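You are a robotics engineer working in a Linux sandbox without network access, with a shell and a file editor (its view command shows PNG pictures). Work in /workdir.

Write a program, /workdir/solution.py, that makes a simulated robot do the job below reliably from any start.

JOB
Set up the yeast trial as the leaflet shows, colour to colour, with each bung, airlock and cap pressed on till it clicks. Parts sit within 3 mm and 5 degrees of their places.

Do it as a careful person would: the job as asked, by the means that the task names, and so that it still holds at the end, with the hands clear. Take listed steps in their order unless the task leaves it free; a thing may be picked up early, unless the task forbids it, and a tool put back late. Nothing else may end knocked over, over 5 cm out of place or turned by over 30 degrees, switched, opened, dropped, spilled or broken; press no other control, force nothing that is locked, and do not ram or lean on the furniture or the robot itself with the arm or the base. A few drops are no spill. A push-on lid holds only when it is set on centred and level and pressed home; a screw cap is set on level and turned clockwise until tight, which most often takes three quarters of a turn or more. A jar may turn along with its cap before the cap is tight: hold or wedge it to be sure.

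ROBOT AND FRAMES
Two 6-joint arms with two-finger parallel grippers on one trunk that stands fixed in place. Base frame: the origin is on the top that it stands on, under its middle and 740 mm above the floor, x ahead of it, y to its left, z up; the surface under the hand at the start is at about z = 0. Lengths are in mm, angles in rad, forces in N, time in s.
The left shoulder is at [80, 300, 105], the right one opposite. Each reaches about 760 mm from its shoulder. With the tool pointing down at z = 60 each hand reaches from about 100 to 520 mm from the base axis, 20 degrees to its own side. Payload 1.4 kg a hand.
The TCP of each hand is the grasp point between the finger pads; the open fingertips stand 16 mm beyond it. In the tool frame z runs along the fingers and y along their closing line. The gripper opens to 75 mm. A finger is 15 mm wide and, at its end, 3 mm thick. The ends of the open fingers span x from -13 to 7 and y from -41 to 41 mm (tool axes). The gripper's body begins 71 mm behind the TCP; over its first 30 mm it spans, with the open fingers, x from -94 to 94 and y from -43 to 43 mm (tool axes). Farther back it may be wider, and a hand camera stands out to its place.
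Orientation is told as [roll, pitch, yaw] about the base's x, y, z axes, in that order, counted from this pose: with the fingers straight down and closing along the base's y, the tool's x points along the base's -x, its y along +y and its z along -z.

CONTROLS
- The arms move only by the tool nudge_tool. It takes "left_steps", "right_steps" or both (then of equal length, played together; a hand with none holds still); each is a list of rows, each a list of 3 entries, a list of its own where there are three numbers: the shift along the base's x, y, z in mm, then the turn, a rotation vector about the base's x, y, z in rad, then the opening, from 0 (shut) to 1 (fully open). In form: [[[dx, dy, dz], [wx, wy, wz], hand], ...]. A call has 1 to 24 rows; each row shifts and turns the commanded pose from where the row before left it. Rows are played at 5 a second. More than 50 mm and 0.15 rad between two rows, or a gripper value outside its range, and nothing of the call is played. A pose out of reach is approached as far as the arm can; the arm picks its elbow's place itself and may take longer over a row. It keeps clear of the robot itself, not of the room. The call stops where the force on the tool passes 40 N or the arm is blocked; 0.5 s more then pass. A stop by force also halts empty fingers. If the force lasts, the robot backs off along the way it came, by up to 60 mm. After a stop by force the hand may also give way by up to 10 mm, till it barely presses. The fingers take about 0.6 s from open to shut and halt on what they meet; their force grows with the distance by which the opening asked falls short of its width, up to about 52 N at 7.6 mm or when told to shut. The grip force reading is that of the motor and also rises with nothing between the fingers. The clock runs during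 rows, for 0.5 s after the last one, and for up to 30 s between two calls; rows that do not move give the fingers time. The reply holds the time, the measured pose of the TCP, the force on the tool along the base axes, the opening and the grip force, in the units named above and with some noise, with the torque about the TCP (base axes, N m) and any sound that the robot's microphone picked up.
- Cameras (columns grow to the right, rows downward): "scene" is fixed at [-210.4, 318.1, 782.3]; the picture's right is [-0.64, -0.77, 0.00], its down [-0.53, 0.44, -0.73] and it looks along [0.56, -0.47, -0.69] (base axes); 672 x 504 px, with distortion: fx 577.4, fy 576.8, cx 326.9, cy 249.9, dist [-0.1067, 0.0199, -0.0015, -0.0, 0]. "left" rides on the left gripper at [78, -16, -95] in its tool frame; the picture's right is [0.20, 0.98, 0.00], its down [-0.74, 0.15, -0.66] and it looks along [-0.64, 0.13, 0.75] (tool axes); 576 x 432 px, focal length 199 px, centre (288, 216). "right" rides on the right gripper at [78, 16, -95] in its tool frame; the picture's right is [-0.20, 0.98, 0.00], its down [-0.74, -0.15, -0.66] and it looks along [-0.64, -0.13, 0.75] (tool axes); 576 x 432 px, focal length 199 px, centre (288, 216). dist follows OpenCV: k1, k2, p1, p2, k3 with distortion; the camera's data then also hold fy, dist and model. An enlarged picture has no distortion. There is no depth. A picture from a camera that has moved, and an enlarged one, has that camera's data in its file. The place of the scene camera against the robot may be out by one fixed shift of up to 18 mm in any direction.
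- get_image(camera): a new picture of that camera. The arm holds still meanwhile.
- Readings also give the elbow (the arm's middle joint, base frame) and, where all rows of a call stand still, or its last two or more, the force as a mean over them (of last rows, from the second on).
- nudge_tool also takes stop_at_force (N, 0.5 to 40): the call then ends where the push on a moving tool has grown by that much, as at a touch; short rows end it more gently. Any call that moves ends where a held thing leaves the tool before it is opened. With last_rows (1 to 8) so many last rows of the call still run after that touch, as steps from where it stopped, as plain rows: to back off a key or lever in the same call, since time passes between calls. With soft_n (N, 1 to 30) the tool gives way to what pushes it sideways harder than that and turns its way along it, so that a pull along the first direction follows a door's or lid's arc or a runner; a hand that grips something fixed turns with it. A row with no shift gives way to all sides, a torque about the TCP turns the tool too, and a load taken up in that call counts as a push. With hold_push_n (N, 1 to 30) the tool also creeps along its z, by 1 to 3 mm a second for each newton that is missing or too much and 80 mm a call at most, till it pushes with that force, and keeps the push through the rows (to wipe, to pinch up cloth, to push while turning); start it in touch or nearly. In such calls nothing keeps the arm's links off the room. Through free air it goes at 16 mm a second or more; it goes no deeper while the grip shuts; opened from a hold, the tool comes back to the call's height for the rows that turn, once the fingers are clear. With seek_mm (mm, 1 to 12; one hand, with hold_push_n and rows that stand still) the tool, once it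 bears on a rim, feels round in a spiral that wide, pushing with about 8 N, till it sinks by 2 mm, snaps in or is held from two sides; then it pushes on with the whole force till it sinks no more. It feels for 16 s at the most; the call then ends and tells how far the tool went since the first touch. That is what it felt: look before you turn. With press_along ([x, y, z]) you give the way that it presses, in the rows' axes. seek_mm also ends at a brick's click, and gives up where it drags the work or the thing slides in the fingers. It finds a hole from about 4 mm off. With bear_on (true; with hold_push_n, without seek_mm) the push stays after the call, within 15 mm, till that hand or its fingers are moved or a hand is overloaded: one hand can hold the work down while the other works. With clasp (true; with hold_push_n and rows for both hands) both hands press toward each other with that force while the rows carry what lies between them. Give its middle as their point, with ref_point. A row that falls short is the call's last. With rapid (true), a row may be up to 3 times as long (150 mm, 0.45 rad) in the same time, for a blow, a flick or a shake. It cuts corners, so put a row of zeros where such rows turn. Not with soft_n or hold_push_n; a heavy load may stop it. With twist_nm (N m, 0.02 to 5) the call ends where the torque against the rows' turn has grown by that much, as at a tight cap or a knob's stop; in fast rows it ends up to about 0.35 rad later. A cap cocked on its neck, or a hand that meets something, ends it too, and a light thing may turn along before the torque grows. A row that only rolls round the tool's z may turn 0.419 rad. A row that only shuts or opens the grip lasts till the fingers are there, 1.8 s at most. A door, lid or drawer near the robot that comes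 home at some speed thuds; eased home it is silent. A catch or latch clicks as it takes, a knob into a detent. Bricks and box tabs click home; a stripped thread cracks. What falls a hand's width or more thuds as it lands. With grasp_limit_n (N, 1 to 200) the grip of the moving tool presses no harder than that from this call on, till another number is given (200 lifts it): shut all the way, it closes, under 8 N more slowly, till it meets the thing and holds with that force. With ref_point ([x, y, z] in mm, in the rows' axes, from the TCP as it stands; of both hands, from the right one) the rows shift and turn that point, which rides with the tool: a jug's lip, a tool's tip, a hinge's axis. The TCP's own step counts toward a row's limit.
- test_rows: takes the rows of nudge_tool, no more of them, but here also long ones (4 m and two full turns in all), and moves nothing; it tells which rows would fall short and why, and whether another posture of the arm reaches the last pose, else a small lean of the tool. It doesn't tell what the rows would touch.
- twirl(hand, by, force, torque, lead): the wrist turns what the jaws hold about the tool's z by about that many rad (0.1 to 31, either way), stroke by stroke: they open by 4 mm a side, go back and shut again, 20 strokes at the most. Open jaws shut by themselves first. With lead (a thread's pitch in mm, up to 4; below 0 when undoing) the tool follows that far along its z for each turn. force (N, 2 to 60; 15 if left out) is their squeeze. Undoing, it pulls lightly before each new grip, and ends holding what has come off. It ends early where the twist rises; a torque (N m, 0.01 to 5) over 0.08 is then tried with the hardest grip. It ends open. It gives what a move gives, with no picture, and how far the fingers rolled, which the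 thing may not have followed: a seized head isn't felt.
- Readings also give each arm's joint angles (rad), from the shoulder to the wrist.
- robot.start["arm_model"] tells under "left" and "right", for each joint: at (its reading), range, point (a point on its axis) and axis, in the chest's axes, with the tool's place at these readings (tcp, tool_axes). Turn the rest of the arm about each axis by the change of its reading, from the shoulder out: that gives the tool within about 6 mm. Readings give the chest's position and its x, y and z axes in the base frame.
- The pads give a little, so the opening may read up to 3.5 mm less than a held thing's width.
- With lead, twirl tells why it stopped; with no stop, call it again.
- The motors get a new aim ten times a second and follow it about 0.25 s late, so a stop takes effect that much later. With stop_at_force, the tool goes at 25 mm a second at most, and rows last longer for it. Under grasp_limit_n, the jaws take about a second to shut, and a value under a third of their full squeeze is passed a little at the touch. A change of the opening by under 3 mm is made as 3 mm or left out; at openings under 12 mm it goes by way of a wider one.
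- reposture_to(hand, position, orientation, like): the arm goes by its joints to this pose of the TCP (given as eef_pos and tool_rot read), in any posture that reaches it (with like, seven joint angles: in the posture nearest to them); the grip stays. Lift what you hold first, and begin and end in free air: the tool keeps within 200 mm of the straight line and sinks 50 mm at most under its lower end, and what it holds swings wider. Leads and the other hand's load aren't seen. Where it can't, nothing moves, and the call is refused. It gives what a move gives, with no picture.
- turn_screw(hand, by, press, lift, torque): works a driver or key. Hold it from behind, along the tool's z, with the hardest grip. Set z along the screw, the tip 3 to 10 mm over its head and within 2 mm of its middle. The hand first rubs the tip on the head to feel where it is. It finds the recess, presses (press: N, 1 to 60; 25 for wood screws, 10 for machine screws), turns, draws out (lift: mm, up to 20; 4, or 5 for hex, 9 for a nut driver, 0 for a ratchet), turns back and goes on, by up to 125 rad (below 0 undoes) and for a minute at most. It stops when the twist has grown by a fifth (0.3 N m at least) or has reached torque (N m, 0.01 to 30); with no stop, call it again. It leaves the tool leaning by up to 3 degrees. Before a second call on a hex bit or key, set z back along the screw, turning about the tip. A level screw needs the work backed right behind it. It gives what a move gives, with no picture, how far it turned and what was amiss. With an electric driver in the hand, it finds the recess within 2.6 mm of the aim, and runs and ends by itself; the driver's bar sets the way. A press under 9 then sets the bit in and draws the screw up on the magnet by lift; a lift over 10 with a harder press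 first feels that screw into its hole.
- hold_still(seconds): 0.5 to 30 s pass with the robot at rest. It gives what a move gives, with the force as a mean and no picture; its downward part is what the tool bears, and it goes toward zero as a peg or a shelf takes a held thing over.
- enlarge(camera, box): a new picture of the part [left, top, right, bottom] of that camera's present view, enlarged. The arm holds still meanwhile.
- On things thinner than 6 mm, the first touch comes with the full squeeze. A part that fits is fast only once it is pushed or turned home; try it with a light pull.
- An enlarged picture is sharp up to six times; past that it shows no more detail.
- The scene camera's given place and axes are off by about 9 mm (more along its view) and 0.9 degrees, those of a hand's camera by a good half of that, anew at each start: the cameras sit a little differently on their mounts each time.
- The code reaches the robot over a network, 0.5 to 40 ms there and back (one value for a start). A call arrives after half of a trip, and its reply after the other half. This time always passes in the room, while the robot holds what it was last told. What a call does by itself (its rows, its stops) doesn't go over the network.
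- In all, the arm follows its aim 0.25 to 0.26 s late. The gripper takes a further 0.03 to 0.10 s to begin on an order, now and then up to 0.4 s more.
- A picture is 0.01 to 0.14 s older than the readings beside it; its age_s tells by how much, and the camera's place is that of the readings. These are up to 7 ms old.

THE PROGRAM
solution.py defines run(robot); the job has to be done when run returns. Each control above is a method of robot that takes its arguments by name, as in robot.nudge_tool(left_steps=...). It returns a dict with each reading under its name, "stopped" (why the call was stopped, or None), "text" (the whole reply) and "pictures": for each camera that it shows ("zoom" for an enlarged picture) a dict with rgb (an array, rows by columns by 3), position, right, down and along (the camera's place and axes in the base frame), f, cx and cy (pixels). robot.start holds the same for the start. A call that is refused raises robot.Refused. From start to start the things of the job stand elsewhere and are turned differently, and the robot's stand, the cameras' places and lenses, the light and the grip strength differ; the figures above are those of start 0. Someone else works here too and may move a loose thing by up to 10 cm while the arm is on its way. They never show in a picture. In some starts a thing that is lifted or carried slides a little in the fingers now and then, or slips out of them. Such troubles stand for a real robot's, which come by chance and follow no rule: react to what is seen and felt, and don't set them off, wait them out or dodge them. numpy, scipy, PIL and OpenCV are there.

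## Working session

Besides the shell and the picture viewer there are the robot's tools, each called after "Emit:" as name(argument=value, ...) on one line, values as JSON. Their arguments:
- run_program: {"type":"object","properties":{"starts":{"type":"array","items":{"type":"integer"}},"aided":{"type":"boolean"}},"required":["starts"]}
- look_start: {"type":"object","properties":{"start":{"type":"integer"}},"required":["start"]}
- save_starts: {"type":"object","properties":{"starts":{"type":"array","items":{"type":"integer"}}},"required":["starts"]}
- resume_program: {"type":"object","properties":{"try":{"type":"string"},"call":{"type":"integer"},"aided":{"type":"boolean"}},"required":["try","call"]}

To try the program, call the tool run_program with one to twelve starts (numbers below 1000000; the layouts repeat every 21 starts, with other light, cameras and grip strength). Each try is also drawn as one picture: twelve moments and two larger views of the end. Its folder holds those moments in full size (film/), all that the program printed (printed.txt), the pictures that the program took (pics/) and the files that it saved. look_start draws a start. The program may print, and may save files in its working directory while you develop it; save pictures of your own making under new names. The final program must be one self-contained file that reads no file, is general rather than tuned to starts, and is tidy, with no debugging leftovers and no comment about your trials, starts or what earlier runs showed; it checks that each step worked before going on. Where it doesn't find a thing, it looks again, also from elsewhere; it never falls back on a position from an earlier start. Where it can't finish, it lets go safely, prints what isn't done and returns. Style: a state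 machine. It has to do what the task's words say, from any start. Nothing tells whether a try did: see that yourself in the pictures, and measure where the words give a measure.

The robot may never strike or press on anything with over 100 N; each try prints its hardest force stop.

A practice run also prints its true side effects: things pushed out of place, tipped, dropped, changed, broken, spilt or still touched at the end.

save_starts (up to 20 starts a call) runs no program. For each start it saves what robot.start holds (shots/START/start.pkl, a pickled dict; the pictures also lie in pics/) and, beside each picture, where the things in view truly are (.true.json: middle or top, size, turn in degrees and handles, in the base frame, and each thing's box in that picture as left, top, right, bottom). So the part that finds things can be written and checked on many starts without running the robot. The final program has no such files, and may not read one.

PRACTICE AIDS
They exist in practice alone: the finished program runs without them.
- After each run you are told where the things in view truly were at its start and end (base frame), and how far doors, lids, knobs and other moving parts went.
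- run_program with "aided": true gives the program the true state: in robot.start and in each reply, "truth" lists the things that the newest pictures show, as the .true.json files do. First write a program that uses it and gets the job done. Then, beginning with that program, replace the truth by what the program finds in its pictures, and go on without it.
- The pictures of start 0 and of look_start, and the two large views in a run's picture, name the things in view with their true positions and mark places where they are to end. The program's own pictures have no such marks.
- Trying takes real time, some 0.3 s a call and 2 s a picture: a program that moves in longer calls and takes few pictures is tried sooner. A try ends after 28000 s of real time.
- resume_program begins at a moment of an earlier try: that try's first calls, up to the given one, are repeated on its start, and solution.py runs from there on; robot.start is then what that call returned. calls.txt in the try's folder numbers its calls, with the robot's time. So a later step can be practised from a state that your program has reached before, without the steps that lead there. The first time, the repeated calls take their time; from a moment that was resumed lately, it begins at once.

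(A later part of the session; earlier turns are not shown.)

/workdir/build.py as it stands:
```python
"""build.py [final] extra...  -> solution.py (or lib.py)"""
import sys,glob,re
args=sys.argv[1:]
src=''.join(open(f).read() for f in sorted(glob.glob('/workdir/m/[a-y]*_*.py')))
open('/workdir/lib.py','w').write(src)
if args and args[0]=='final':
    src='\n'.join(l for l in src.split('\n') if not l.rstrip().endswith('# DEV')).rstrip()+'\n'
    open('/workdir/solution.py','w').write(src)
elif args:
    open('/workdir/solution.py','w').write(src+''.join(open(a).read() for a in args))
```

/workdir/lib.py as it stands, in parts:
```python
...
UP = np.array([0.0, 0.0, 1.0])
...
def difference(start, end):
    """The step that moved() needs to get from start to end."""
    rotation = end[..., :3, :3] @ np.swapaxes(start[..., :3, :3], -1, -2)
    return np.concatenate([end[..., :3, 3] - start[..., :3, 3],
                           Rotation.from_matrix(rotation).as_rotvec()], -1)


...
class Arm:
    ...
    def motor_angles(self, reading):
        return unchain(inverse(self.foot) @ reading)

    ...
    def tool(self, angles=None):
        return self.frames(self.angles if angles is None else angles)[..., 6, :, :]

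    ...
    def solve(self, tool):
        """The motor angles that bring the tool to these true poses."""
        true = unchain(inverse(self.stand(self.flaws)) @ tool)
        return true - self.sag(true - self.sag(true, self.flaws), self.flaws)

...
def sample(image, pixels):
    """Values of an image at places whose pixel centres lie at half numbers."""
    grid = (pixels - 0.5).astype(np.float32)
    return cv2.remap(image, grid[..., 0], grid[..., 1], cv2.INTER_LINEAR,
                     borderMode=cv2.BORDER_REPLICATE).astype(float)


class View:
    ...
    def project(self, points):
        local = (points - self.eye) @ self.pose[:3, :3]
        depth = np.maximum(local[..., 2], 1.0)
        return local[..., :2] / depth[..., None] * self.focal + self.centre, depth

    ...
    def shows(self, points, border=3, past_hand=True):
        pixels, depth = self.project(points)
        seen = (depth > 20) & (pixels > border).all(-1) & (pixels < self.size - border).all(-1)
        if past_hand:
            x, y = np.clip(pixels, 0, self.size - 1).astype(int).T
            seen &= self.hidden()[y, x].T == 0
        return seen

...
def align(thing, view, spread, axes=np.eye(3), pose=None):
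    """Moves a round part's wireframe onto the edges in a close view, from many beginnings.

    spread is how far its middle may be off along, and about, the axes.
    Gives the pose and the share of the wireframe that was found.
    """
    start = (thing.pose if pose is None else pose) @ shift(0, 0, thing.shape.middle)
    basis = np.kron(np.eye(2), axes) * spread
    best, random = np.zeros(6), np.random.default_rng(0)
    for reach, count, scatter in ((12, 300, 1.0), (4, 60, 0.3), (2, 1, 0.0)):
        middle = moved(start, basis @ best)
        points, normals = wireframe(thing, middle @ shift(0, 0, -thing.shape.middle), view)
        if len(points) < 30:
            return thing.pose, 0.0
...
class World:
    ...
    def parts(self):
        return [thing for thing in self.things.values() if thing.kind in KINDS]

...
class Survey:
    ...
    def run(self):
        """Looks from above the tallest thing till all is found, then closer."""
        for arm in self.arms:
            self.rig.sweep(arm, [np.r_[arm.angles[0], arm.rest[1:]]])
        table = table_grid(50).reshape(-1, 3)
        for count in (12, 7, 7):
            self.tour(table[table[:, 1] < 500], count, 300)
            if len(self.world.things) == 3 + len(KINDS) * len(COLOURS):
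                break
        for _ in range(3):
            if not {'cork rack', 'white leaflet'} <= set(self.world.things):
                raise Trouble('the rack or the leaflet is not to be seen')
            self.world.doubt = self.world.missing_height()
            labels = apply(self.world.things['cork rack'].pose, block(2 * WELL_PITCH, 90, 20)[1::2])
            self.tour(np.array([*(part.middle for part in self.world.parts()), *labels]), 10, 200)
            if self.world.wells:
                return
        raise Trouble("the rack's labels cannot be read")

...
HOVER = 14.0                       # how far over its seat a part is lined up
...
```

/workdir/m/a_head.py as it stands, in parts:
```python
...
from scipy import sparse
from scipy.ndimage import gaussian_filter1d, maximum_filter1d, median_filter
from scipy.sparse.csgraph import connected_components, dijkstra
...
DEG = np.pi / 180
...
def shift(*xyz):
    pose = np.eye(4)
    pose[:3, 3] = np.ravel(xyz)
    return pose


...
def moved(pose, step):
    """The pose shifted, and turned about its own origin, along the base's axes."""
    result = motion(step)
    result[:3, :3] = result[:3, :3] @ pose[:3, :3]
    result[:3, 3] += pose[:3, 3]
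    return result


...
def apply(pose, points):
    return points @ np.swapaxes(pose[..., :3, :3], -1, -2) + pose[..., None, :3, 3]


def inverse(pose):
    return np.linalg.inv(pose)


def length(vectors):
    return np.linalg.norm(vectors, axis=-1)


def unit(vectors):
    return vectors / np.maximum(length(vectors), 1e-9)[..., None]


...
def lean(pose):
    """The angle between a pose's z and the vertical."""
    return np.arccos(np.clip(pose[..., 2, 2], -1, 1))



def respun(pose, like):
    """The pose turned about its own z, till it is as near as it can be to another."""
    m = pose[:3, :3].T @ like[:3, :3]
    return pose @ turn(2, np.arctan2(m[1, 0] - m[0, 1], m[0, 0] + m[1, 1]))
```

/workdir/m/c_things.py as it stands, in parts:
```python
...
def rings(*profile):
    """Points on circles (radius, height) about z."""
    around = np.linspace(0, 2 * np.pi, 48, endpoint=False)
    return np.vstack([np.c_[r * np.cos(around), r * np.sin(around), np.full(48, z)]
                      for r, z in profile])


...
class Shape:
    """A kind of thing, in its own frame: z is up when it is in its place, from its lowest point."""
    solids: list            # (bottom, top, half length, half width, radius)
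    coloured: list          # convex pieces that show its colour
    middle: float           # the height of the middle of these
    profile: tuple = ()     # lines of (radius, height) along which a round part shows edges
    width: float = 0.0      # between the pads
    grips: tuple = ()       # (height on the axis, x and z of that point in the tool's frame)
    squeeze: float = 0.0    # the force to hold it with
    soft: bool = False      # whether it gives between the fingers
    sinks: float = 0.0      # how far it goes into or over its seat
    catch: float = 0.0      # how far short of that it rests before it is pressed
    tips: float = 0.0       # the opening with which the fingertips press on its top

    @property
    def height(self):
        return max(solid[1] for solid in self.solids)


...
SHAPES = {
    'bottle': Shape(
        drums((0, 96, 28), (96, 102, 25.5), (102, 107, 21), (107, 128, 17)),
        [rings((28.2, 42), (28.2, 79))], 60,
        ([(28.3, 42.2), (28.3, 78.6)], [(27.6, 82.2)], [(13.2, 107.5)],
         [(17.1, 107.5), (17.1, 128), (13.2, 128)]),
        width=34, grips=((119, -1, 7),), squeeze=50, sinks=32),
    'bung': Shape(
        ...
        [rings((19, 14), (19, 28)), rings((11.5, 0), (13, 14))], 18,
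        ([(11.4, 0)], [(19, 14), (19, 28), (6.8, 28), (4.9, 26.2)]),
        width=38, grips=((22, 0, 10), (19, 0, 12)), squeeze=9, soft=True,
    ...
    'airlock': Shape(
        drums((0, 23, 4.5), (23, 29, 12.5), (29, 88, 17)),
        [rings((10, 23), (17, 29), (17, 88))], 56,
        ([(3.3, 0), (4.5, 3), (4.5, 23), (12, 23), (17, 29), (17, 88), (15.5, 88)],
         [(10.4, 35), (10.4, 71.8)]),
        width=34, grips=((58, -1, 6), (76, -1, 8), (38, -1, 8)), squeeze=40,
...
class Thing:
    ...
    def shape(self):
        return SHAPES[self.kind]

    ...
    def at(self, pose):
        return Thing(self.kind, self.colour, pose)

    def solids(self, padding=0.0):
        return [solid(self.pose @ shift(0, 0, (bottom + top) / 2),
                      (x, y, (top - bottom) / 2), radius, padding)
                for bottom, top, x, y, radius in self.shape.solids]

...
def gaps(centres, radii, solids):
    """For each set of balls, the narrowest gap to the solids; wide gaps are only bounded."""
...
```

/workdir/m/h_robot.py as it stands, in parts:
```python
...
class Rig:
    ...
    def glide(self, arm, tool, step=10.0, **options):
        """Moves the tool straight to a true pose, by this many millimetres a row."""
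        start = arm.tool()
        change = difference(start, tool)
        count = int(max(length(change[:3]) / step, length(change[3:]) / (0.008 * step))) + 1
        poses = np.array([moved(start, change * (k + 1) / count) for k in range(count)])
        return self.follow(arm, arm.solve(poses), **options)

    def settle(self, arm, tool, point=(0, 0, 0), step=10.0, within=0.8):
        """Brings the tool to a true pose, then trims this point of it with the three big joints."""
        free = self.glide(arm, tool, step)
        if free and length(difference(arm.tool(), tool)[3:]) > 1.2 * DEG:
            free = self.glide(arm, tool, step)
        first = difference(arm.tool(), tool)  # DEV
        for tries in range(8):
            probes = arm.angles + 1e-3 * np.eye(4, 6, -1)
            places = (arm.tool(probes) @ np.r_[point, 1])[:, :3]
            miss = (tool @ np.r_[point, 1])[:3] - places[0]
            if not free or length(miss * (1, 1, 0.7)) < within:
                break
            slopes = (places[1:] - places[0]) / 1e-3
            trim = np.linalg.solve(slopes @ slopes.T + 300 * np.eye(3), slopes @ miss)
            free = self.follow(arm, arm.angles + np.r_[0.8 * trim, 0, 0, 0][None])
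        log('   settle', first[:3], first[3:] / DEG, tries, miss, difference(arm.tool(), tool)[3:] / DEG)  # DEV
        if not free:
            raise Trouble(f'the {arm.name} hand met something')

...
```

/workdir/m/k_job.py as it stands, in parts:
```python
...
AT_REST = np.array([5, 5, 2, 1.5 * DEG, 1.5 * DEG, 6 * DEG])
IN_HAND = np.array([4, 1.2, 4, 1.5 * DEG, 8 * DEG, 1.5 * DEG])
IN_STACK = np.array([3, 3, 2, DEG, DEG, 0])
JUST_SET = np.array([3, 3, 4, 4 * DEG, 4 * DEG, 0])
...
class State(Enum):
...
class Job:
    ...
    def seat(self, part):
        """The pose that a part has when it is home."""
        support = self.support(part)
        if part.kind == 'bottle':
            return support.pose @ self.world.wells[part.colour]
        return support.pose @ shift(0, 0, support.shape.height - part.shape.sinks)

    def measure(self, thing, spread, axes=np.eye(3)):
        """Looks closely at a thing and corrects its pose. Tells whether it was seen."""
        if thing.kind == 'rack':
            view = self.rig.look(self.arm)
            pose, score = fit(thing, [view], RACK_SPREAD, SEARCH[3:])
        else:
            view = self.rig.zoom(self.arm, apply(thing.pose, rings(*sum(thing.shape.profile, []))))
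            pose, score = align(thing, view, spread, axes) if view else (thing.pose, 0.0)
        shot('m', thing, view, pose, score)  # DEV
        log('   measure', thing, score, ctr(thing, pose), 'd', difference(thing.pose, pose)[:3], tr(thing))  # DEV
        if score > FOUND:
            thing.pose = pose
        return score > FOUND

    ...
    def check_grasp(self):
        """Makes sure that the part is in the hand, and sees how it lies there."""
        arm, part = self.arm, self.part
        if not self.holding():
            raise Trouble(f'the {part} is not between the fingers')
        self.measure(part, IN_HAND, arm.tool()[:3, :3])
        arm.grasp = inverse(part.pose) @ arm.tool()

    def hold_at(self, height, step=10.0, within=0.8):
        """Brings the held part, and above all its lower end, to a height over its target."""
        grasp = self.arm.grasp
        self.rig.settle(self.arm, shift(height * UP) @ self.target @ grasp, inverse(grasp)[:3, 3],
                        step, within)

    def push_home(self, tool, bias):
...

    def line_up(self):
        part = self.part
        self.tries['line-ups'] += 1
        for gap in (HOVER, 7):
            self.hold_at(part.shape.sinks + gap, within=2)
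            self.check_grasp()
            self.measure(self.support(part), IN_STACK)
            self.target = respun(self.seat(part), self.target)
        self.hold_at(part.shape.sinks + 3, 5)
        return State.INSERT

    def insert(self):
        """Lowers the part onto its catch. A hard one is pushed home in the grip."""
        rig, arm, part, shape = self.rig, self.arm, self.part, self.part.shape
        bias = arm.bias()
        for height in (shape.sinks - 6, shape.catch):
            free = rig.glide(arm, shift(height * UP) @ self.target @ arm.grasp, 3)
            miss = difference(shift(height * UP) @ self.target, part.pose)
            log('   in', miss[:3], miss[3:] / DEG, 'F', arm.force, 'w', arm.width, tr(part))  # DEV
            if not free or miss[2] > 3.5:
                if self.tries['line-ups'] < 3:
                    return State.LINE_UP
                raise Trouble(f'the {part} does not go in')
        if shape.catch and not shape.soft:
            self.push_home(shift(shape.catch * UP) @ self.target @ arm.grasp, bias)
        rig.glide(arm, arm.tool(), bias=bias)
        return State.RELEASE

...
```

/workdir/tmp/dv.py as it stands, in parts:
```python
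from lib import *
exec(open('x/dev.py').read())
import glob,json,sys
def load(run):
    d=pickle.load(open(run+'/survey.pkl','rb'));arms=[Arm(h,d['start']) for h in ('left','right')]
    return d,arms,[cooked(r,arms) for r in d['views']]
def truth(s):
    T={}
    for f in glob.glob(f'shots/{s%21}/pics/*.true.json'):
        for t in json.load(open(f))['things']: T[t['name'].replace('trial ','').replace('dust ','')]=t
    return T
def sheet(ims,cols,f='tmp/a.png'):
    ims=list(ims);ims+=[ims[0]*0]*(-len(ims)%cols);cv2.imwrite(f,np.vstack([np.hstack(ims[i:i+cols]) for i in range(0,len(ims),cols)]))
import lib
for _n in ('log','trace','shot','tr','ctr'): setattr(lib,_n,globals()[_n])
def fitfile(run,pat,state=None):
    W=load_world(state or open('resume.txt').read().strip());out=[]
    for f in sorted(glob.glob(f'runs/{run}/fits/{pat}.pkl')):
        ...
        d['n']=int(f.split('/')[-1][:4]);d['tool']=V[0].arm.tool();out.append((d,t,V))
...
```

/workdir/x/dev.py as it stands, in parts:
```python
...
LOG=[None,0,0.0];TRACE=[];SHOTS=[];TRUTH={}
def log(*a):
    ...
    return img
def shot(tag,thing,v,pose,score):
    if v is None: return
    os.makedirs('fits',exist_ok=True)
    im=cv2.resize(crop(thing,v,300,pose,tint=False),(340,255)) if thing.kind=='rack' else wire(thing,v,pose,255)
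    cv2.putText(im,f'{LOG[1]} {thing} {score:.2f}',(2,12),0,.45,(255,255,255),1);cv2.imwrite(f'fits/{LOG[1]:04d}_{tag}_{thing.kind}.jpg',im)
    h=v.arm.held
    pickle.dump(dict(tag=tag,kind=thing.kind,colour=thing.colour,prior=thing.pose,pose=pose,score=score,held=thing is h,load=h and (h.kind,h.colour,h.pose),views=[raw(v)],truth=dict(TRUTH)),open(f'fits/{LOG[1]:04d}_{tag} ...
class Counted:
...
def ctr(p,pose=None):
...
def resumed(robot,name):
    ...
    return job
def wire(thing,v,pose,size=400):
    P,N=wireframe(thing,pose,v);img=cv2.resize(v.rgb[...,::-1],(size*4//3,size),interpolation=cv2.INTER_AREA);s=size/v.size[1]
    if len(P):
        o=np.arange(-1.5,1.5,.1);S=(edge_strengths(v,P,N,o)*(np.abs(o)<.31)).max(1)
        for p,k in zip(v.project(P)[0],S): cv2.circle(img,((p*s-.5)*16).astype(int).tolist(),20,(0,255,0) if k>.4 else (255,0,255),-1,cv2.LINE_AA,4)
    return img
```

```bash
cd /workdir && python3 - <<'E'
p='m/c_things.py';s=open(p).read()
s=s.replace("""    width: float = 0.0      # between""","""    within: tuple = ()      # more such lines, which show through its clear wall
    width: float = 0.0      # between""")
s=s.replace("""        ([(28.3, 42.2), (28.3, 78.6)], [(27.6, 82.2)], [(13.2, 107.5)],
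         [(17.1, 107.5), (17.1, 128), (13.2, 128)]),
""","""        ([(28.3, 42.2), (28.3, 78.6)], [(17.1, 107.5), (17.1, 128), (13.2, 128)]),
        ([(27.6, 82.2)], [(13.2, 107.5)]),
""").replace("""(17, 88), (15.5, 88)],
         [(10.4, 35), (10.4, 71.8)]),""","""(17, 88), (15.5, 88)],),
        ([(10.4, 35), (10.4, 71.8)],),""")
open(p,'w').write(s)
E
cat > m/da_wire.py <<'E'


# ---------------------------------------------------------------- close measurement

def rims_and_limbs(lines, eye):
    """Points on the edges that an eye sees of lines turned about z, and points just beyond them."""
    spots = []
    for line in lines:
        for r, z in line:
            spots += [((r, angle, z), (r, angle + 0.01, z))
                      for angle in np.linspace(0, 2 * np.pi, int(2 * r) + 20, endpoint=False)]
        for (r, z), (next_r, next_z) in itertools.pairwise(line):
            slope = (next_r - r) / (next_z - z + 1e-9)
            grazing = (r + slope * (eye[2] - z)) / length(eye[:2])
            for side in (1, -1) if abs(grazing) < 1 else ():
                angle = np.arctan2(eye[1], eye[0]) + side * np.arccos(grazing)
                spots += [[(r + slope * up, angle, z + up) for up in (rise, rise + 0.1)]
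                          for rise in np.arange(0.7, next_z - z, 1.4)]
    r, angle, z = np.reshape(spots, (-1, 2, 3)).T
    return np.stack([r * np.cos(angle), r * np.sin(angle), z], -1)


def wireframe(thing, pose, view, blockers=()):
    """The points of a round part's edges that a view shows, and the normal in the picture at each."""
    eye, held = apply(inverse(pose), view.eye)[0], view.arm.held
    skin, within = (rims_and_limbs(lines, eye) for lines in (thing.shape.profile, thing.shape.within))
    points, beyond = apply(pose, np.concatenate([skin, within], 1))
    sight = points[:, None] + unit(view.eye - points)[:, None] * np.arange(3, 90, 3)[:, None]
    seen = gaps(sight, 0, thing.at(pose).solids()) > -0.3
    seen[skin.shape[1]:] = True
    seen &= view.shows(points, past_hand=thing is not held)
    for blocker in blockers:
        seen &= gaps(sight, 0, blocker.solids()) > -0.3
    if thing is held and thing.shape.soft:
        seen &= np.abs(apply(inverse(view.arm.tool()), points)[:, 1]) < view.opening / 2 - 1
    along = unit(view.project(beyond)[0] - view.project(points)[0])
    return points[seen], along[seen, ::-1] * (1, -1)


def edge_strengths(view, points, normals, reach):
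    """Offsets (mm) along the normals, and from 0 to 1 how clear an edge there is at each."""
    pixels, depth = view.project(points)
    scale = (view.focal / depth)[:, None, None]
    offsets = np.arange(-reach, reach, 0.6 / scale.mean())
    probes = pixels[:, None] + scale * offsets[:, None] * normals[:, None]
    along = scale * normals[:, None, ::-1] * (1, -1)
    image = cv2.GaussianBlur(np.sqrt(view.rgb + np.float32(10)), (0, 0), 0.7)
    rgb = np.mean([sample(image, probes + step * along) for step in np.linspace(-0.7, 0.7, 5)], 0)
    contrast = length(gaussian_filter1d(rgb, 1.0, axis=1, order=1))
    sharp = np.maximum(contrast - grey_opening(contrast, (1, 13)), 0)
    sharp *= contrast == maximum_filter1d(contrast, 3)
    return offsets, sharp**2 / (sharp**2 + (1.5 * np.median(contrast) + 0.02) ** 2)


def align(thing, view, spread, axes=np.eye(3), blockers=()):
    """Moves a round part's wireframe onto the edges in a close view, from many beginnings.

    spread is how far its middle may be off along, and about, the axes.
    Gives the pose and the share of the wireframe that was found.
    """
    start, to_foot = thing.pose @ shift(0, 0, thing.shape.middle), shift(0, 0, -thing.shape.middle)
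    basis = np.kron(np.eye(2), axes) * spread
    best, random = np.zeros(6), np.random.default_rng(0)
    for reach, count, scatter in ((13, 300, 1.0), (4, 60, 0.3), (3, 1, 0.0)):
        middle = moved(start, basis @ best)
        points, normals = wireframe(thing, middle @ to_foot, view, blockers)
        if len(points) < 30:
            return thing.pose, 0.0
        inward = -(normals * (view.project(points)[0] - view.centre)).sum(1) / view.focal
        by_shift = np.c_[normals, inward] @ view.pose[:3, :3].T
        slopes = np.c_[by_shift, np.cross(points - middle[:3, 3], by_shift)] @ basis
        offsets, strengths = edge_strengths(view, points, normals, reach)
        rows, step = np.arange(len(points)), offsets[1] - offsets[0]
        trials = best + scatter * random.normal(size=(count, 6)) * (np.arange(count) > 0)[:, None]
        for blur in np.hypot((1.2, 0.6, 0.3, 0.2)[0 if count > 1 else 2:], step):
            bell = np.exp(-0.5 * ((offsets - offsets[:, None]) / blur) ** 2)
            mass = strengths @ bell + 1e-9
            nearest, worth = (strengths * offsets) @ bell / mass, np.minimum(mass, 1)
            for _ in range(4):
                columns = np.rint(((trials - best) @ slopes.T + reach) / step).astype(int)
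                columns = np.clip(columns, 0, len(offsets) - 1)
                weighted = worth[rows, columns][:, None] * slopes.T * (150 / len(points) / blur**2)
                pull = weighted @ (nearest[rows, columns] + slopes @ best)[..., None]
                trials = np.linalg.solve(weighted @ slopes + np.eye(6), pull)[..., 0]
        scores = worth[rows, columns].mean(1)
        winner = np.argmax(150 * scores - 0.5 * length(trials) ** 2)
        best = trials[winner]
    return respun(moved(start, basis @ best), start) @ to_foot, scores[winner]
E
sed -i 's/gaussian_filter1d, maximum_filter1d, median_filter/gaussian_filter1d, grey_opening, maximum_filter1d/' m/a_head.py
python3 - <<'E'
p='x/dev.py';s=open(p).read()
s=s.replace("def wire(thing,v,pose,size=400):\n    P,N=wireframe(thing,pose,v)","def wire(thing,v,pose,size=400,blockers=()):\n    P,N=wireframe(thing,pose,v,blockers)")
s=s.replace("o=np.arange(-1.5,1.5,.1);S=(edge_strengths(v,P,N,o)*(np.abs(o)<.31)).max(1)","o,S=edge_strengths(v,P,N,3);S=(S*(np.abs(o)<.35)).max(1)")
s=s.replace("else wire(thing,v,pose,255)","else wire(thing,v,pose,255,blockers)").replace("def shot(tag,thing,v,pose,score):","def shot(tag,thing,v,pose,score,blockers=()):").replace("score=score,","score=score,blockers=[(b.kind,b.colour,b.pose) for b in blockers],")
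open(p,'w').write(s)
p='m/k_job.py';s=open(p).read()
s=s.replace("""        if thing.kind == 'rack':
            view =""","""        blockers = [part for part in self.world.parts() if part is not thing
                    and part.kind in ('bung', 'airlock', 'cap')[:3] and length(part.middle - thing.middle) < 150]
        if thing.kind == 'rack':
            view =""").replace("align(thing, view, spread, axes) if","align(thing, view, spread, axes, blockers) if").replace("shot('m', thing, view, pose, score)","shot('m', thing, view, pose, score, blockers)")
s=s.replace("""if part is not thing
                    and part.kind in ('bung', 'airlock', 'cap')[:3] and length(part.middle - thing.middle) < 150]""","""
                    if part is not thing and length(part.middle - thing.middle) < 150]""").replace("self.world.parts() \n","self.world.parts()\n")
s=s.replace("IN_STACK = np.array([3, 3, 2, DEG, DEG, 0])","IN_STACK = np.array([3, 3, 2, 0.4 * DEG, 0.4 * DEG, 0])")
open(p,'w').write(s)
E
cat >> tmp/dv.py <<'E'
def setup(d,t,V):
    v=V[-1];v.arm.held=t if d['held'] else (d.get('load') and Thing(*d['load'])) or None
    v.arm.angles=v.arm.motor_angles(v.reading)
    B=[Thing(*b) for b in d['blockers']] if 'blockers' in d else [v.arm.held] if v.arm.held and not d['held'] else []
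    sp=(IN_HAND,d['tool'][:3,:3]) if d['held'] else (IN_STACK,np.eye(3)) if t.pose[2,3]>5 and lean(t.pose)<.3 else (AT_REST,np.eye(3))
    return v,sp,B
E
cat > tmp/q5.py <<'E'
from dv import *
kind=sys.argv[1];S=SHAPES[kind];D=[]
for run in sys.argv[2].split(','):
  W,F=fitfile(run,'*'+kind,sys.argv[4] if len(sys.argv)>4 else None)
  for d,t,V in F[::int(sys.argv[3])]:
    v,sp,B=setup(d,t,V);pose,sc=align(t,v,*sp,B);T=d['truth'].get(str(t));print(d['n'],t,round(sc,2),ctr(t,pose),T and (T['centre'],T['tilt']))
    if sc>.3: D.append([t,v,sp,pose])
prof=S.profile+S.within
R=np.arange(8 if kind=='bottle' else 1,S.width/2+(14 if kind=='bottle' else 2),.1);Z=np.arange(-2 if kind!='bottle' else 36,S.height+3,.25);H=np.zeros((len(Z),len(R)))
for t,v,sp,pose in D:
    img=cv2.GaussianBlur(np.sqrt(v.rgb+np.float32(10)),(0,0),.8);gx=cv2.Sobel(img,-1,1,0);gy=cv2.Sobel(img,-1,0,1)
    a=np.linspace(0,2*np.pi,40,endpoint=False);r,z=np.meshgrid(R,Z);r=r.ravel()[:,None];z=z.ravel()[:,None]
    f=lambda a:v.project((np.stack([r*np.cos(a),r*np.sin(a),z+0*a],-1))@pose[:3,:3].T+pose[:3,3])[0]
    p=f(a);n=unit(f(a+.01)-p)[...,::-1]*(1,-1);ok=(p>2).all(-1)&(p<v.size-2).all(-1)
    smp=lambda g:sample(g,p.reshape(len(Z),-1,2)).reshape(p.shape[:2]+(3,))
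    X,Y=smp(gx),smp(gy);g=np.maximum(length(X*n[...,:1]+Y*n[...,1:])-3*length(X*n[...,1:]-Y*n[...,:1]),0);H+=((g**2/(g**2+2.0**2))*ok).mean(1).reshape(H.shape)
H/=len(D);im=cv2.applyColorMap(cv2.resize((H/H.max()*255).astype('u1').T,(len(Z)*(4 if len(Z)>200 else 8),len(R)*2),interpolation=cv2.INTER_LINEAR),cv2.COLORMAP_TURBO)
for l in prof:
    for r,z in l: cv2.circle(im,(int(((z-Z[0])/.25+.5)*im.shape[1]/len(Z)),int(((r-R[0])/.1+.5)*im.shape[0]/len(R))),5,(255,255,255),1)
cv2.imwrite('tmp/a.png',im)
from scipy.ndimage import maximum_filter
pk=np.argwhere((H==maximum_filter(H,(11,15)))&(H>.3*H.max()))
print([(round(R[j],1).item(),round(Z[i],2).item(),round(H[i,j],2).item()) for i,j in pk])
E
./py tmp/q5.py bottle 020_start1 2
```

```text
251 red bottle 0.57 [381.   96.4  72.8] lean 0.8 ([369.0, 96.0, 72.0], 0)
268 red bottle 0.46 [380.8  96.   72.6] lean 0.8 ([369.0, 96.0, 72.0], 0)
301 red bottle 0.41 [382.1  96.8  72.6] lean 0.7 ([369.0, 96.0, 72.0], 0)
380 blue bottle 0.54 [381.7 -95.2  74. ] lean 0.8 ([369.0, -96.0, 72.0], 0)
400 blue bottle 0.53 [381.8 -96.6  73.6] lean 0.9 ([371.0, -95.0, 72.0], 0)
418 blue bottle 0.54 [383.3 -94.9  73.6] lean 0.8 ([371.0, -95.0, 72.0], 0)
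455 blue bottle 0.66 [383.8 -96.3  72.9] lean 0.7 ([371.0, -95.0, 72.0], 0)
470 blue bottle 0.68 [382.9 -94.9  72.7] lean 0.7 ([371.0, -95.0, 72.0], 0)
487 blue bottle 0.62 [382.7 -95.2  72.4] lean 0.6 ([371.0, -95.0, 72.0], 0)
521 blue bottle 0.66 [383.2 -96.4  73.1] lean 0.7 ([371.0, -95.0, 72.0], 0)
540 blue bottle 0.66 [382.6 -95.1  72.7] lean 0.7 ([371.0, -95.0, 72.0], 0)
564 blue bottle 0.48 [383.3 -95.7  71.7] lean 0.2 ([371.0, -95.0, 72.0], 0)
596 blue bottle 0.49 [384.3 -96.6  71.4] lean 0.2 ([371.0, -95.0, 72.0], 0)
615 yellow bottle 0.66 [380.7   1.2  72.6] lean 1.0 ([368.0, 2.0, 72.0], 0)
625 yellow bottle 0.58 [380.6   0.5  72.3] lean 0.4 ([369.0, 2.0, 72.0], 0)
638 yellow bottle 0.56 [378.3  -0.6  72.1] lean 0.6 ([369.0, 2.0, 72.0], 0)
[(28.2, 36.5, 0.14), (28.2, 42.25, 0.34), (28.5, 55.0, 0.16), (28.0, 65.0, 0.2), (8.0, 78.25, 0.14), (12.9, 78.25, 0.14), (15.3, 78.25, 0.15), (17.7, 78.25, 0.16), (20.9, 78.25, 0.15), (24.6, 78.25, 0.21), (28.3, 78.5, 0.43), (30.7, 78.5, 0.15), (27.8, 82.25, 0.45), (25.9, 82.5, 0.28), (26.3, 88.25, 0.15), (25.5, 92.5, 0.17), (24.9, 96.75, 0.18), (13.1, 107.25, 0.39), (17.1, 107.25, 0.35), (17.3, 128.25, 0.25), (14.2, 128.5, 0.18)]
```

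View /workdir/tmp/a.png

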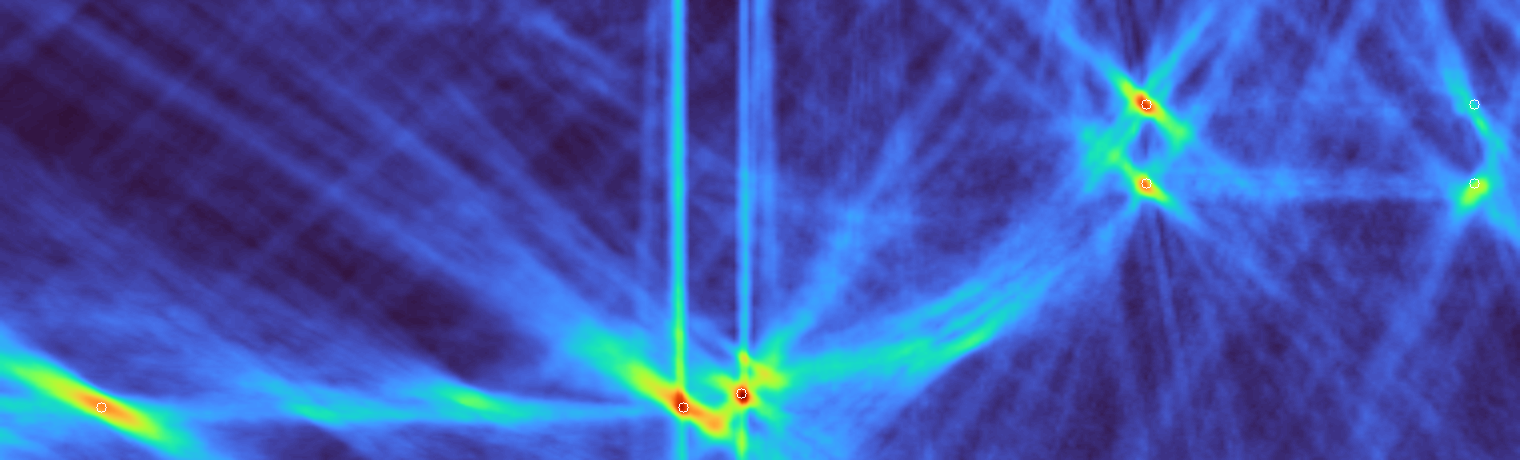

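```bash
cd /workdir && cat > tmp/q7.py <<'E'
"""q7 kind runs:step fixed-json [profile within]"""
from dv import *
kind=sys.argv[1];S=SHAPES[kind];D=[];fixed=eval(sys.argv[3])
if len(sys.argv)>4: S.profile,S.within=eval(sys.argv[4])
for rs in sys.argv[2].split(','):
  run,step,*st=rs.split(':');W,F=fitfile(run,'*'+kind,f'runs/{run}/state.pkl' if os.path.exists(f'runs/{run}/state.pkl') else None)
  for d,t,V in F[::int(step)]:
    v,sp,B=setup(d,t,V);pose,sc=align(t,v,*sp,B)
    if sc>.4: D.append([d,t,V,pose,sp])
n0=len(S.profile);shape=[len(l) for l in S.profile+S.within];P=np.array(sum(S.profile+S.within,[]),float)
def put(P):
    L=[[tuple(p) for p in l] for l in np.split(P,np.cumsum(shape)[:-1])];S.profile,S.within=tuple(L[:n0]),tuple(L[n0:])
from scipy.spatial import cKDTree
for it in range(5):
    N=np.diag([1e6 if (i//2,'rz'[i%2]) in fixed else 3 for i in range(P.size)]).astype(float);g=np.zeros(P.size);res=[];L=[]
    for e in D:
        d,t,V,pose,sp=e;v,_,B=setup(d,t,V);put(P);p,n=wireframe(t,pose,v,B);o,E=edge_strengths(v,p,n,3)
        bell=E*np.exp(-.5*(o/(.6 if it<2 else .3))**2);w=np.minimum(bell.sum(1),1);y=(bell*o).sum(1)/(bell.sum(1)+1e-9)
        inward=-(n*(v.project(p)[0]-v.centre)).sum(1)/v.focal;bs=np.c_[n,inward]@v.pose[:3,:3].T;mid=pose@shift(0,0,S.middle)
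        Jp=np.c_[bs,np.cross(p-mid[:3,3],bs)];loc=apply(inverse(pose),p);r=length(loc[:,:2]);rad=np.c_[unit(loc[:,:2]),0*r]@pose[:3,:3].T
        Js=np.zeros((len(p),len(P),2));q=np.c_[r,loc[:,2]];dist,k=cKDTree(P).query(q);a=np.c_[(bs*rad).sum(1),bs@pose[:3,2]]
        starts=[i for i in range(len(P)-1) if i+1 not in np.cumsum(shape)]
        for i in range(len(p)):
            if dist[i]<1e-3: Js[i,k[i]]=a[i]
            else:
                for s in starts:
                    u=(q[i]-P[s])@(P[s+1]-P[s])/length(P[s+1]-P[s])**2
                    if 0<u<1 and length(P[s]+u*(P[s+1]-P[s])-q[i])<1e-3: Js[i,s]=a[i]*(1-u);Js[i,s+1]=a[i]*u
        Js=Js.reshape(len(p),-1);w=w*2/.2**2/4
        K=np.diag([1e-3]*3+[1/(1.*DEG)**2]*3) if kind=='bottle' and not d['held'] else np.eye(6)*1e-2
        tilt=np.r_[0,0,0,np.cross(pose[:3,2],UP)] if kind=='bottle' and not d['held'] else np.zeros(6)
        A=Jp.T*w@Jp+K;C=Jp.T*w@Js;b=Jp.T*w@y+K@tilt;Ai=np.linalg.inv(A);N+=Js.T*w@Js-C.T@Ai@C;g+=Js.T*w@y-C.T@Ai@b;L.append((Ai,C,b,mid));res.append((w/w.max()).mean())
    dx=np.linalg.solve(N,g);P=P+dx.reshape(-1,2)
    for e,(Ai,C,b,mid) in zip(D,L): e[3]=moved(mid,Ai@(b-C@dx))@shift(0,0,-S.middle)
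    print(len(D),np.mean(res).round(3),P.round(2).tolist())
print('sd',np.sqrt(np.diag(np.linalg.inv(N))).reshape(-1,2).round(2).tolist())
for d,t,V,pose,sp in D[:int(os.environ.get('SHOW',0))]:
    T=d['truth'].get(str(t));print(d['n'],t,ctr(t,pose),T and (T['centre'],T['tilt']))
E
SHOW=30 ./py tmp/q7.py bottle 020_start1:1 "[(3,'r'),(3,'z'),(2,'r')]" "([(28.2,42.2),(28.2,78.3)],[(17,107.2),(17,128),(14.2,128),(13.1,126.5)]),([(27.7,82.2)],[(13.1,107.2)])"; ./py tmp/q7.py bung 020_start1:2 "[(2,'r'),(2,'z')]"; ./py tmp/q7.py airlock 018_start1:1 "[(5,'r'),(5,'z')]"
```

```text
30 0.769 [[27.97, 42.47], [27.83, 78.58], [17.0, 107.2], [17.0, 128.0], [13.91, 128.01], [12.98, 126.72], [27.52, 82.44], [13.07, 107.23]]
30 0.785 [[27.83, 42.71], [27.67, 78.73], [17.0, 107.32], [17.0, 128.0], [13.71, 127.92], [12.92, 126.86], [27.42, 82.61], [13.04, 107.3]]
30 0.658 [[27.74, 43.23], [27.63, 78.97], [17.0, 107.39], [17.0, 128.0], [13.72, 127.91], [12.94, 126.94], [27.36, 82.8], [13.01, 107.37]]
30 0.667 [[27.66, 43.57], [27.59, 79.14], [17.0, 107.48], [17.0, 128.0], [13.74, 127.92], [12.97, 127.0], [27.31, 82.95], [12.99, 107.43]]
30 0.659 [[27.65, 43.82], [27.57, 79.22], [17.0, 107.52], [17.0, 128.0], [13.79, 127.96], [12.99, 127.05], [27.29, 83.03], [12.99, 107.46]]
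sd [[0.03, 0.09], [0.02, 0.05], [0.0, 0.04], [0.0, 0.0], [0.03, 0.04], [0.02, 0.04], [0.02, 0.04], [0.01, 0.03]]
251 red bottle [378.9  97.1  74.9] lean 0.4 ([369.0, 96.0, 72.0], 0)
254 red bottle [379.3  97.3  75.3] lean 0.4 ([369.0, 96.0, 72.0], 0)
268 red bottle [378.3  96.8  75.7] lean 0.4 ([369.0, 96.0, 72.0], 0)
285 red bottle [379.6  98.2  75.4] lean 0.3 ([369.0, 96.0, 72.0], 0)
375 blue bottle [379.1 -94.5  76.1] lean 0.5 ([369.0, -96.0, 72.0], 0)
380 blue bottle [380.1 -93.2  75.9] lean 0.5 ([369.0, -96.0, 72.0], 0)
395 blue bottle [380.4 -93.8  74.8] lean 0.3 ([371.0, -95.0, 72.0], 0)
400 blue bottle [379.9 -94.5  75.6] lean 0.5 ([371.0, -95.0, 72.0], 0)
413 blue bottle [379.8 -93.8  76. ] lean 0.4 ([371.0, -95.0, 72.0], 0)
418 blue bottle [381.6 -92.9  75.4] lean 0.5 ([371.0, -95.0, 72.0], 0)
452 blue bottle [380.5 -95.8  75.4] lean 0.2 ([371.0, -95.0, 72.0], 0)
455 blue bottle [381.5 -97.1  74.9] lean 0.1 ([371.0, -95.0, 72.0], 0)
464 blue bottle [380.4 -95.4  75.6] lean 0.2 ([371.0, -95.0, 72.0], 0)
470 blue bottle [380.3 -96.   74.3] lean 0.1 ([371.0, -95.0, 72.0], 0)
481 blue bottle [380.9 -97.2  74.2] lean 0.1 ([371.0, -95.0, 72.0], 0)
487 blue bottle [379.9 -96.3  73.6] lean 0.3 ([371.0, -95.0, 72.0], 0)
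518 blue bottle [380.4 -96.8  75.3] lean 0.2 ([371.0, -95.0, 72.0], 0)
521 blue bottle [380.8 -97.1  75.2] lean 0.2 ([371.0, -95.0, 72.0], 0)
535 blue bottle [380.5 -95.9  75.4] lean 0.2 ([371.0, -95.0, 72.0], 0)
540 blue bottle [379.9 -96.1  74.4] lean 0.2 ([371.0, -95.0, 72.0], 0)
551 blue bottle [379.1 -96.2  74.8] lean 0.3 ([371.0, -95.0, 72.0], 0)
564 blue bottle [380.7 -96.5  75.1] lean 0.2 ([371.0, -95.0, 72.0], 0)
581 blue bottle [380.8 -96.6  74.9] lean 0.1 ([371.0, -95.0, 72.0], 0)
596 blue bottle [381.7 -97.5  74.9] lean 0.1 ([371.0, -95.0, 72.0], 0)
611 yellow bottle [379.2   1.4  72.2] lean 0.1 ([368.0, 2.0, 72.0], 0)
615 yellow bottle [378.9   0.5  71.8] lean 0.7 ([368.0, 2.0, 72.0], 0)
622 yellow bottle [378.9   0.4  71.6] lean 0.1 ([369.0, 2.0, 72.0], 0)
625 yellow bottle [379.3   0.3  71.7] lean 0.1 ([369.0, 2.0, 72.0], 0)
635 yellow bottle [378.2   0.1  71.5] lean 0.1 ([369.0, 2.0, 72.0], 0)
638 yellow bottle [377.4  -0.5  71.6] lean 0.1 ([369.0, 2.0, 72.0], 0)
29 0.973 [[11.22, -0.04], [18.99, 13.95], [19.0, 28.0], [6.67, 28.07], [4.83, 26.36]]
29 0.972 [[11.16, -0.03], [18.97, 13.94], [19.0, 28.0], [6.62, 28.09], [4.77, 26.39]]
29 0.895 [[11.16, -0.03], [18.98, 13.95], [19.0, 28.0], [6.67, 28.07], [4.78, 26.37]]
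29 0.908 [[11.16, -0.04], [18.98, 13.95], [19.0, 28.0], [6.68, 28.06], [4.79, 26.36]]
29 0.91 [[11.17, -0.04], [18.99, 13.95], [19.0, 28.0], [6.68, 28.07], [4.79, 26.36]]
sd [[0.04, 0.05], [0.03, 0.03], [0.0, 0.0], [0.02, 0.02], [0.02, 0.03]]
20 0.846 [[3.41, 0.28], [4.56, 2.87], [4.63, 22.95], [12.0, 23.01], [16.92, 29.14], [17.0, 88.0], [15.51, 88.21], [10.48, 35.09], [10.39, 71.72]]
20 0.839 [[3.59, 0.59], [4.62, 2.84], [4.65, 22.86], [12.02, 22.92], [16.9, 29.13], [17.0, 88.0], [15.53, 88.29], [10.52, 35.07], [10.41, 71.7]]
20 0.737 [[3.82, 0.71], [4.62, 2.57], [4.68, 22.82], [12.01, 22.85], [16.91, 29.03], [17.0, 88.0], [15.44, 88.08], [10.51, 35.01], [10.39, 71.58]]
20 0.757 [[3.92, 0.8], [4.62, 2.48], [4.68, 22.83], [11.99, 22.89], [16.92, 29.05], [17.0, 88.0], [15.42, 88.06], [10.51, 35.02], [10.39, 71.57]]
20 0.764 [[3.99, 0.89], [4.61, 2.42], [4.67, 22.86], [11.98, 22.92], [16.93, 29.07], [17.0, 88.0], [15.42, 88.06], [10.5, 35.06], [10.39, 71.56]]
sd [[0.18, 0.44], [0.08, 0.29], [0.03, 0.1], [0.04, 0.1], [0.02, 0.1], [0.0, 0.0], [0.02, 0.04], [0.02, 0.09], [0.01, 0.05]]
```

```bash
cd /workdir && SHOW=30 ./py tmp/q7.py bottle 020_start1:1 "[(0,'r'),(1,'r'),(3,'z')]" "([(28.2,42.),(28.2,78.2)],[(17.4,107),(17.4,128),(14.1,128),(13.3,127)]),([(27.9,82.)],[(13.3,107)])"
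```

```text
31 0.776 [[28.2, 41.47], [28.2, 78.03], [17.35, 106.99], [17.46, 128.0], [14.02, 127.98], [13.29, 127.05], [27.94, 81.93], [13.33, 106.98]]
31 0.779 [[28.2, 41.29], [28.2, 77.98], [17.31, 106.93], [17.5, 128.0], [13.92, 127.9], [13.28, 127.08], [27.96, 81.91], [13.33, 106.99]]
31 0.65 [[28.2, 41.69], [28.2, 78.13], [17.32, 106.96], [17.47, 128.0], [13.93, 127.86], [13.31, 127.12], [27.94, 82.04], [13.31, 107.04]]
31 0.657 [[28.2, 41.86], [28.2, 78.19], [17.34, 106.99], [17.46, 128.0], [13.94, 127.85], [13.34, 127.14], [27.94, 82.08], [13.31, 107.05]]
31 0.658 [[28.2, 41.93], [28.2, 78.22], [17.35, 107.02], [17.46, 128.0], [13.97, 127.85], [13.36, 127.14], [27.93, 82.11], [13.31, 107.05]]
sd [[0.0, 0.06], [0.0, 0.03], [0.01, 0.04], [0.01, 0.0], [0.03, 0.04], [0.02, 0.04], [0.01, 0.03], [0.01, 0.03]]
251 red bottle [381.2  96.3  72.4] lean 0.3 ([369.0, 96.0, 72.0], 0)
254 red bottle [381.6  96.5  73. ] lean 0.4 ([369.0, 96.0, 72.0], 0)
268 red bottle [380.7  95.9  72.7] lean 0.4 ([369.0, 96.0, 72.0], 0)
285 red bottle [381.6  97.6  72.8] lean 0.2 ([369.0, 96.0, 72.0], 0)
301 red bottle [382.1  96.6  72.5] lean 0.3 ([369.0, 96.0, 72.0], 0)
375 blue bottle [380.7 -96.5  74.3] lean 0.4 ([369.0, -96.0, 72.0], 0)
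380 blue bottle [381.7 -95.2  74.1] lean 0.3 ([369.0, -96.0, 72.0], 0)
395 blue bottle [382.1 -95.8  72.8] lean 0.2 ([371.0, -95.0, 72.0], 0)
400 blue bottle [381.6 -96.5  73.9] lean 0.4 ([371.0, -95.0, 72.0], 0)
413 blue bottle [381.5 -95.7  74.1] lean 0.4 ([371.0, -95.0, 72.0], 0)
418 blue bottle [383.3 -94.9  73.8] lean 0.4 ([371.0, -95.0, 72.0], 0)
452 blue bottle [383.  -94.9  72.9] lean 0.2 ([371.0, -95.0, 72.0], 0)
455 blue bottle [383.9 -96.3  72.8] lean 0.1 ([371.0, -95.0, 72.0], 0)
464 blue bottle [382.8 -94.5  73.1] lean 0.1 ([371.0, -95.0, 72.0], 0)
470 blue bottle [382.9 -94.9  72.7] lean 0.1 ([371.0, -95.0, 72.0], 0)
481 blue bottle [383.5 -96.2  72.4] lean 0.1 ([371.0, -95.0, 72.0], 0)
487 blue bottle [382.7 -95.2  72.6] lean 0.2 ([371.0, -95.0, 72.0], 0)
518 blue bottle [382.9 -95.9  72.8] lean 0.1 ([371.0, -95.0, 72.0], 0)
521 blue bottle [383.3 -96.3  72.9] lean 0.1 ([371.0, -95.0, 72.0], 0)
535 blue bottle [383.  -95.   72.9] lean 0.1 ([371.0, -95.0, 72.0], 0)
540 blue bottle [382.6 -95.1  72.8] lean 0.1 ([371.0, -95.0, 72.0], 0)
551 blue bottle [381.9 -95.1  72.7] lean 0.2 ([371.0, -95.0, 72.0], 0)
564 blue bottle [382.9 -95.8  72.7] lean 0.1 ([371.0, -95.0, 72.0], 0)
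581 blue bottle [383.1 -95.8  72.4] lean 0.1 ([371.0, -95.0, 72.0], 0)
596 blue bottle [384.  -96.7  72.6] lean 0.0 ([371.0, -95.0, 72.0], 0)
611 yellow bottle [381.4   2.2  73.1] lean 0.1 ([368.0, 2.0, 72.0], 0)
615 yellow bottle [381.    1.4  72.8] lean 0.7 ([368.0, 2.0, 72.0], 0)
622 yellow bottle [381.    1.2  72.4] lean 0.1 ([369.0, 2.0, 72.0], 0)
625 yellow bottle [381.4   1.1  72.7] lean 0.1 ([369.0, 2.0, 72.0], 0)
635 yellow bottle [380.3   1.   72.3] lean 0.1 ([369.0, 2.0, 72.0], 0)
```

```bash
cd /workdir && python3 - <<'E'
p='m/c_things.py';s=open(p).read()
s=s.replace("""        ([(28.3, 42.2), (28.3, 78.6)], [(17.1, 107.5), (17.1, 128), (13.2, 128)]),
        ([(27.6, 82.2)], [(13.2, 107.5)]),
""","""        ([(28.2, 42), (28.2, 78.2)], [(17.4, 107), (17.4, 128), (14, 128)]),
        ([(27.9, 82.1)], [(13.3, 107)], [(13.3, 127.1)]),
""").replace("(107, 128, 17))","(107, 128, 17.4))").replace("[rings((28.2, 42), (28.2, 79))]","[rings((28.2, 42), (28.2, 78.4))]").replace("width=34, grips=((119","width=35, grips=((119")
s=s.replace("([(11.4, 0)], [(19, 14), (19, 28), (6.8, 28), (4.9, 26.2)])","([(11.2, 0)], [(19, 14), (19, 28), (6.7, 28), (4.8, 26.4)])")
s=s.replace("[(3.3, 0), (4.5, 3), (4.5, 23), (12, 23), (17, 29), (17, 88), (15.5, 88)]","[(3.4, 0), (4.6, 2.7), (4.6, 23), (12, 23), (17, 29), (17, 88), (15.4, 88)]").replace("[(10.4, 35), (10.4, 71.8)]","[(10.5, 35), (10.4, 71.6)]").replace("(0, 23, 4.5)","(0, 23, 4.6)")
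open(p,'w').write(s)
p='m/k_job.py';s=open(p).read()
a=s.index("    def line_up(self):");b=s.index("    def insert(self):")
s=s[:a]+'''    def line_up(self):
        """Looks and corrects in turn, till the part is right over its seat."""
        part, support = self.part, self.support(self.part)
        self.tries['line-ups'] += 1
        self.hold_at(part.shape.sinks + HOVER, within=3)
        self.check_grasp()
        for step in range(9):
            self.measure(support, IN_STACK)
            self.target = respun(self.seat(part), self.target)
            off = inverse(self.target) @ part.pose
            log('   line', off[:3, 3], lean(off) / DEG)  # DEV
            if step and length(off[:2, 3]) < 0.3 + 0.07 * step and lean(off) < 1.5 * DEG:
                break
            self.hold_at(part.shape.sinks + 4, 5, 0.5, trims=2)
        return State.INSERT

'''+s[b:]
s=s.replace("def hold_at(self, height, step=10.0, within=0.8):","def hold_at(self, height, step=10.0, within=0.8, trims=7):").replace("step, within)\n","step, within, trims)\n")
open(p,'w').write(s)
p='m/h_robot.py';s=open(p).read()
s=s.replace("step=10.0, within=0.8):","step=10.0, within=0.8, trims=7):").replace("""        free = self.glide(arm, tool, step)
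        if free and length(difference(arm.tool(), tool)[3:]) > 1.2 * DEG:
            free = self.glide(arm, tool, step)
""","""        free = True
        for _ in range(2):
            miss = difference(arm.tool(), tool)
            if free and (length(miss[:3]) > 4 or length(miss[3:]) > 1.2 * DEG):
                free = self.glide(arm, tool, step)
""").replace("for tries in range(8):","for tries in range(trims):").replace("        first = difference(arm.tool(), tool)  # DEV\n","        first = difference(arm.tool(), tool); tries = 0  # DEV\n")
open(p,'w').write(s)
E
cat > x/e3.py <<'E'


def run(robot):
    LOG[0]=open('log.txt','w');job=resumed(robot,open('/workdir/resume.txt').read().strip());g=job.rig
    def insert():
        a,p=job.arm,job.part;b=job.support(p);seat=job.seat
        for dx,dy in ((0,0),(1,0),(0,1),(-1,0),(0,-1),(0,0),(1.7,0),(0,1.7),(-1.7,0),(0,-1.7),(0,0),(2.5,0),(0,2.5),(0,0)):
            job.seat=lambda part: shift(dx,dy,0)@seat(part)
            job.line_up();log('TEST',dx,dy);job.seat=seat
            for h in (10,7,5,3.5,2):
                ok=g.glide(a,shift(h*UP)@job.target@a.grasp,3);m=difference(shift(h*UP)@job.target,p.pose)
                t,u=TRUTH[str(p)],TRUTH[str(b)]
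                log('  h',h,m[:3],'F',a.force,t['centre'],t['tilt'],u['centre'],u['tilt'])
                if a.force[2]>11: break
            g.glide(a,shift(24*UP)@job.target@a.grasp,4)
        return State.DONE
    job.insert=insert
    try: job.run()
    except Exception: log(traceback.format_exc());print(traceback.format_exc()[-600:])
    pickle.dump(TRACE,open('trace.pkl','wb'))
E
python3 build.py x/dev.py x/e3.py; cp -r m tmp/m_bak1
```

```text
(no output)
```

Emit:
resume_program(try="016_start1", call=234, aided=true)

```text
start 1: the program ran to its end; ended at 458 s after 161 calls; force stops 0; side effects: al bung red is still touched; picture: runs/021_start1/film.png
truly, at the start (base frame, mm): red trial bottle middle [516.0, 386.0, 64.0], turned -146.0 degrees; yellow trial bottle middle [497.0, 33.0, 64.0], turned -107.0 degrees; blue trial bottle middle [170.0, 42.0, 64.0], turned 61.0 degrees; red bung middle [423.0, 197.0, 14.0], turned -18.0 degrees; red airlock middle [379.0, -209.0, 17.0], turned -94.0 degrees; red dust cap middle [217.0, -69.0, 8.0], turned 32.0 degrees; yellow bung middle [320.0, 320.0, 14.0], turned 117.0 degrees; yellow airlock middle [226.0, -321.0, 17.0], turned 173.0 degrees; yellow dust cap middle [492.0, -137.0, 8.0], turned -133.0 degrees; blue bung middle [241.0, 343.0, 14.0], turned 56.0 degrees; blue airlock middle [372.0, -285.0, 17.0], turned -60.0 degrees; blue dust cap middle [578.0, -441.0, 8.0], turned -72.0 degrees; airlock stand middle [450.0, -290.0, 14.0], turned -90.0 degrees; leaflet middle [650.0, -23.0, 133.0], turned -90.0 degrees
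truly, at the end (base frame, mm): red trial bottle middle [271.0, 251.0, 27.0], turned 101.0 degrees; yellow trial bottle middle [368.0, 2.0, 72.0], turned -137.0 degrees; blue trial bottle middle [369.0, -96.0, 72.0], turned 32.0 degrees; red bung middle [196.0, 597.0, 390.0], turned 100.0 degrees; red airlock middle [379.0, -209.0, 17.0], turned -94.0 degrees; red dust cap middle [217.0, -69.0, 8.0], turned 32.0 degrees; yellow bung middle [320.0, 320.0, 14.0], turned 117.0 degrees; yellow airlock middle [226.0, -321.0, 17.0], turned 173.0 degrees; yellow dust cap middle [492.0, -137.0, 8.0], turned -133.0 degrees; blue bung middle [241.0, 343.0, 14.0], turned 56.0 degrees; blue airlock middle [372.0, -285.0, 17.0], turned -60.0 degrees; blue dust cap middle [578.0, -441.0, 8.0], turned -72.0 degrees
```

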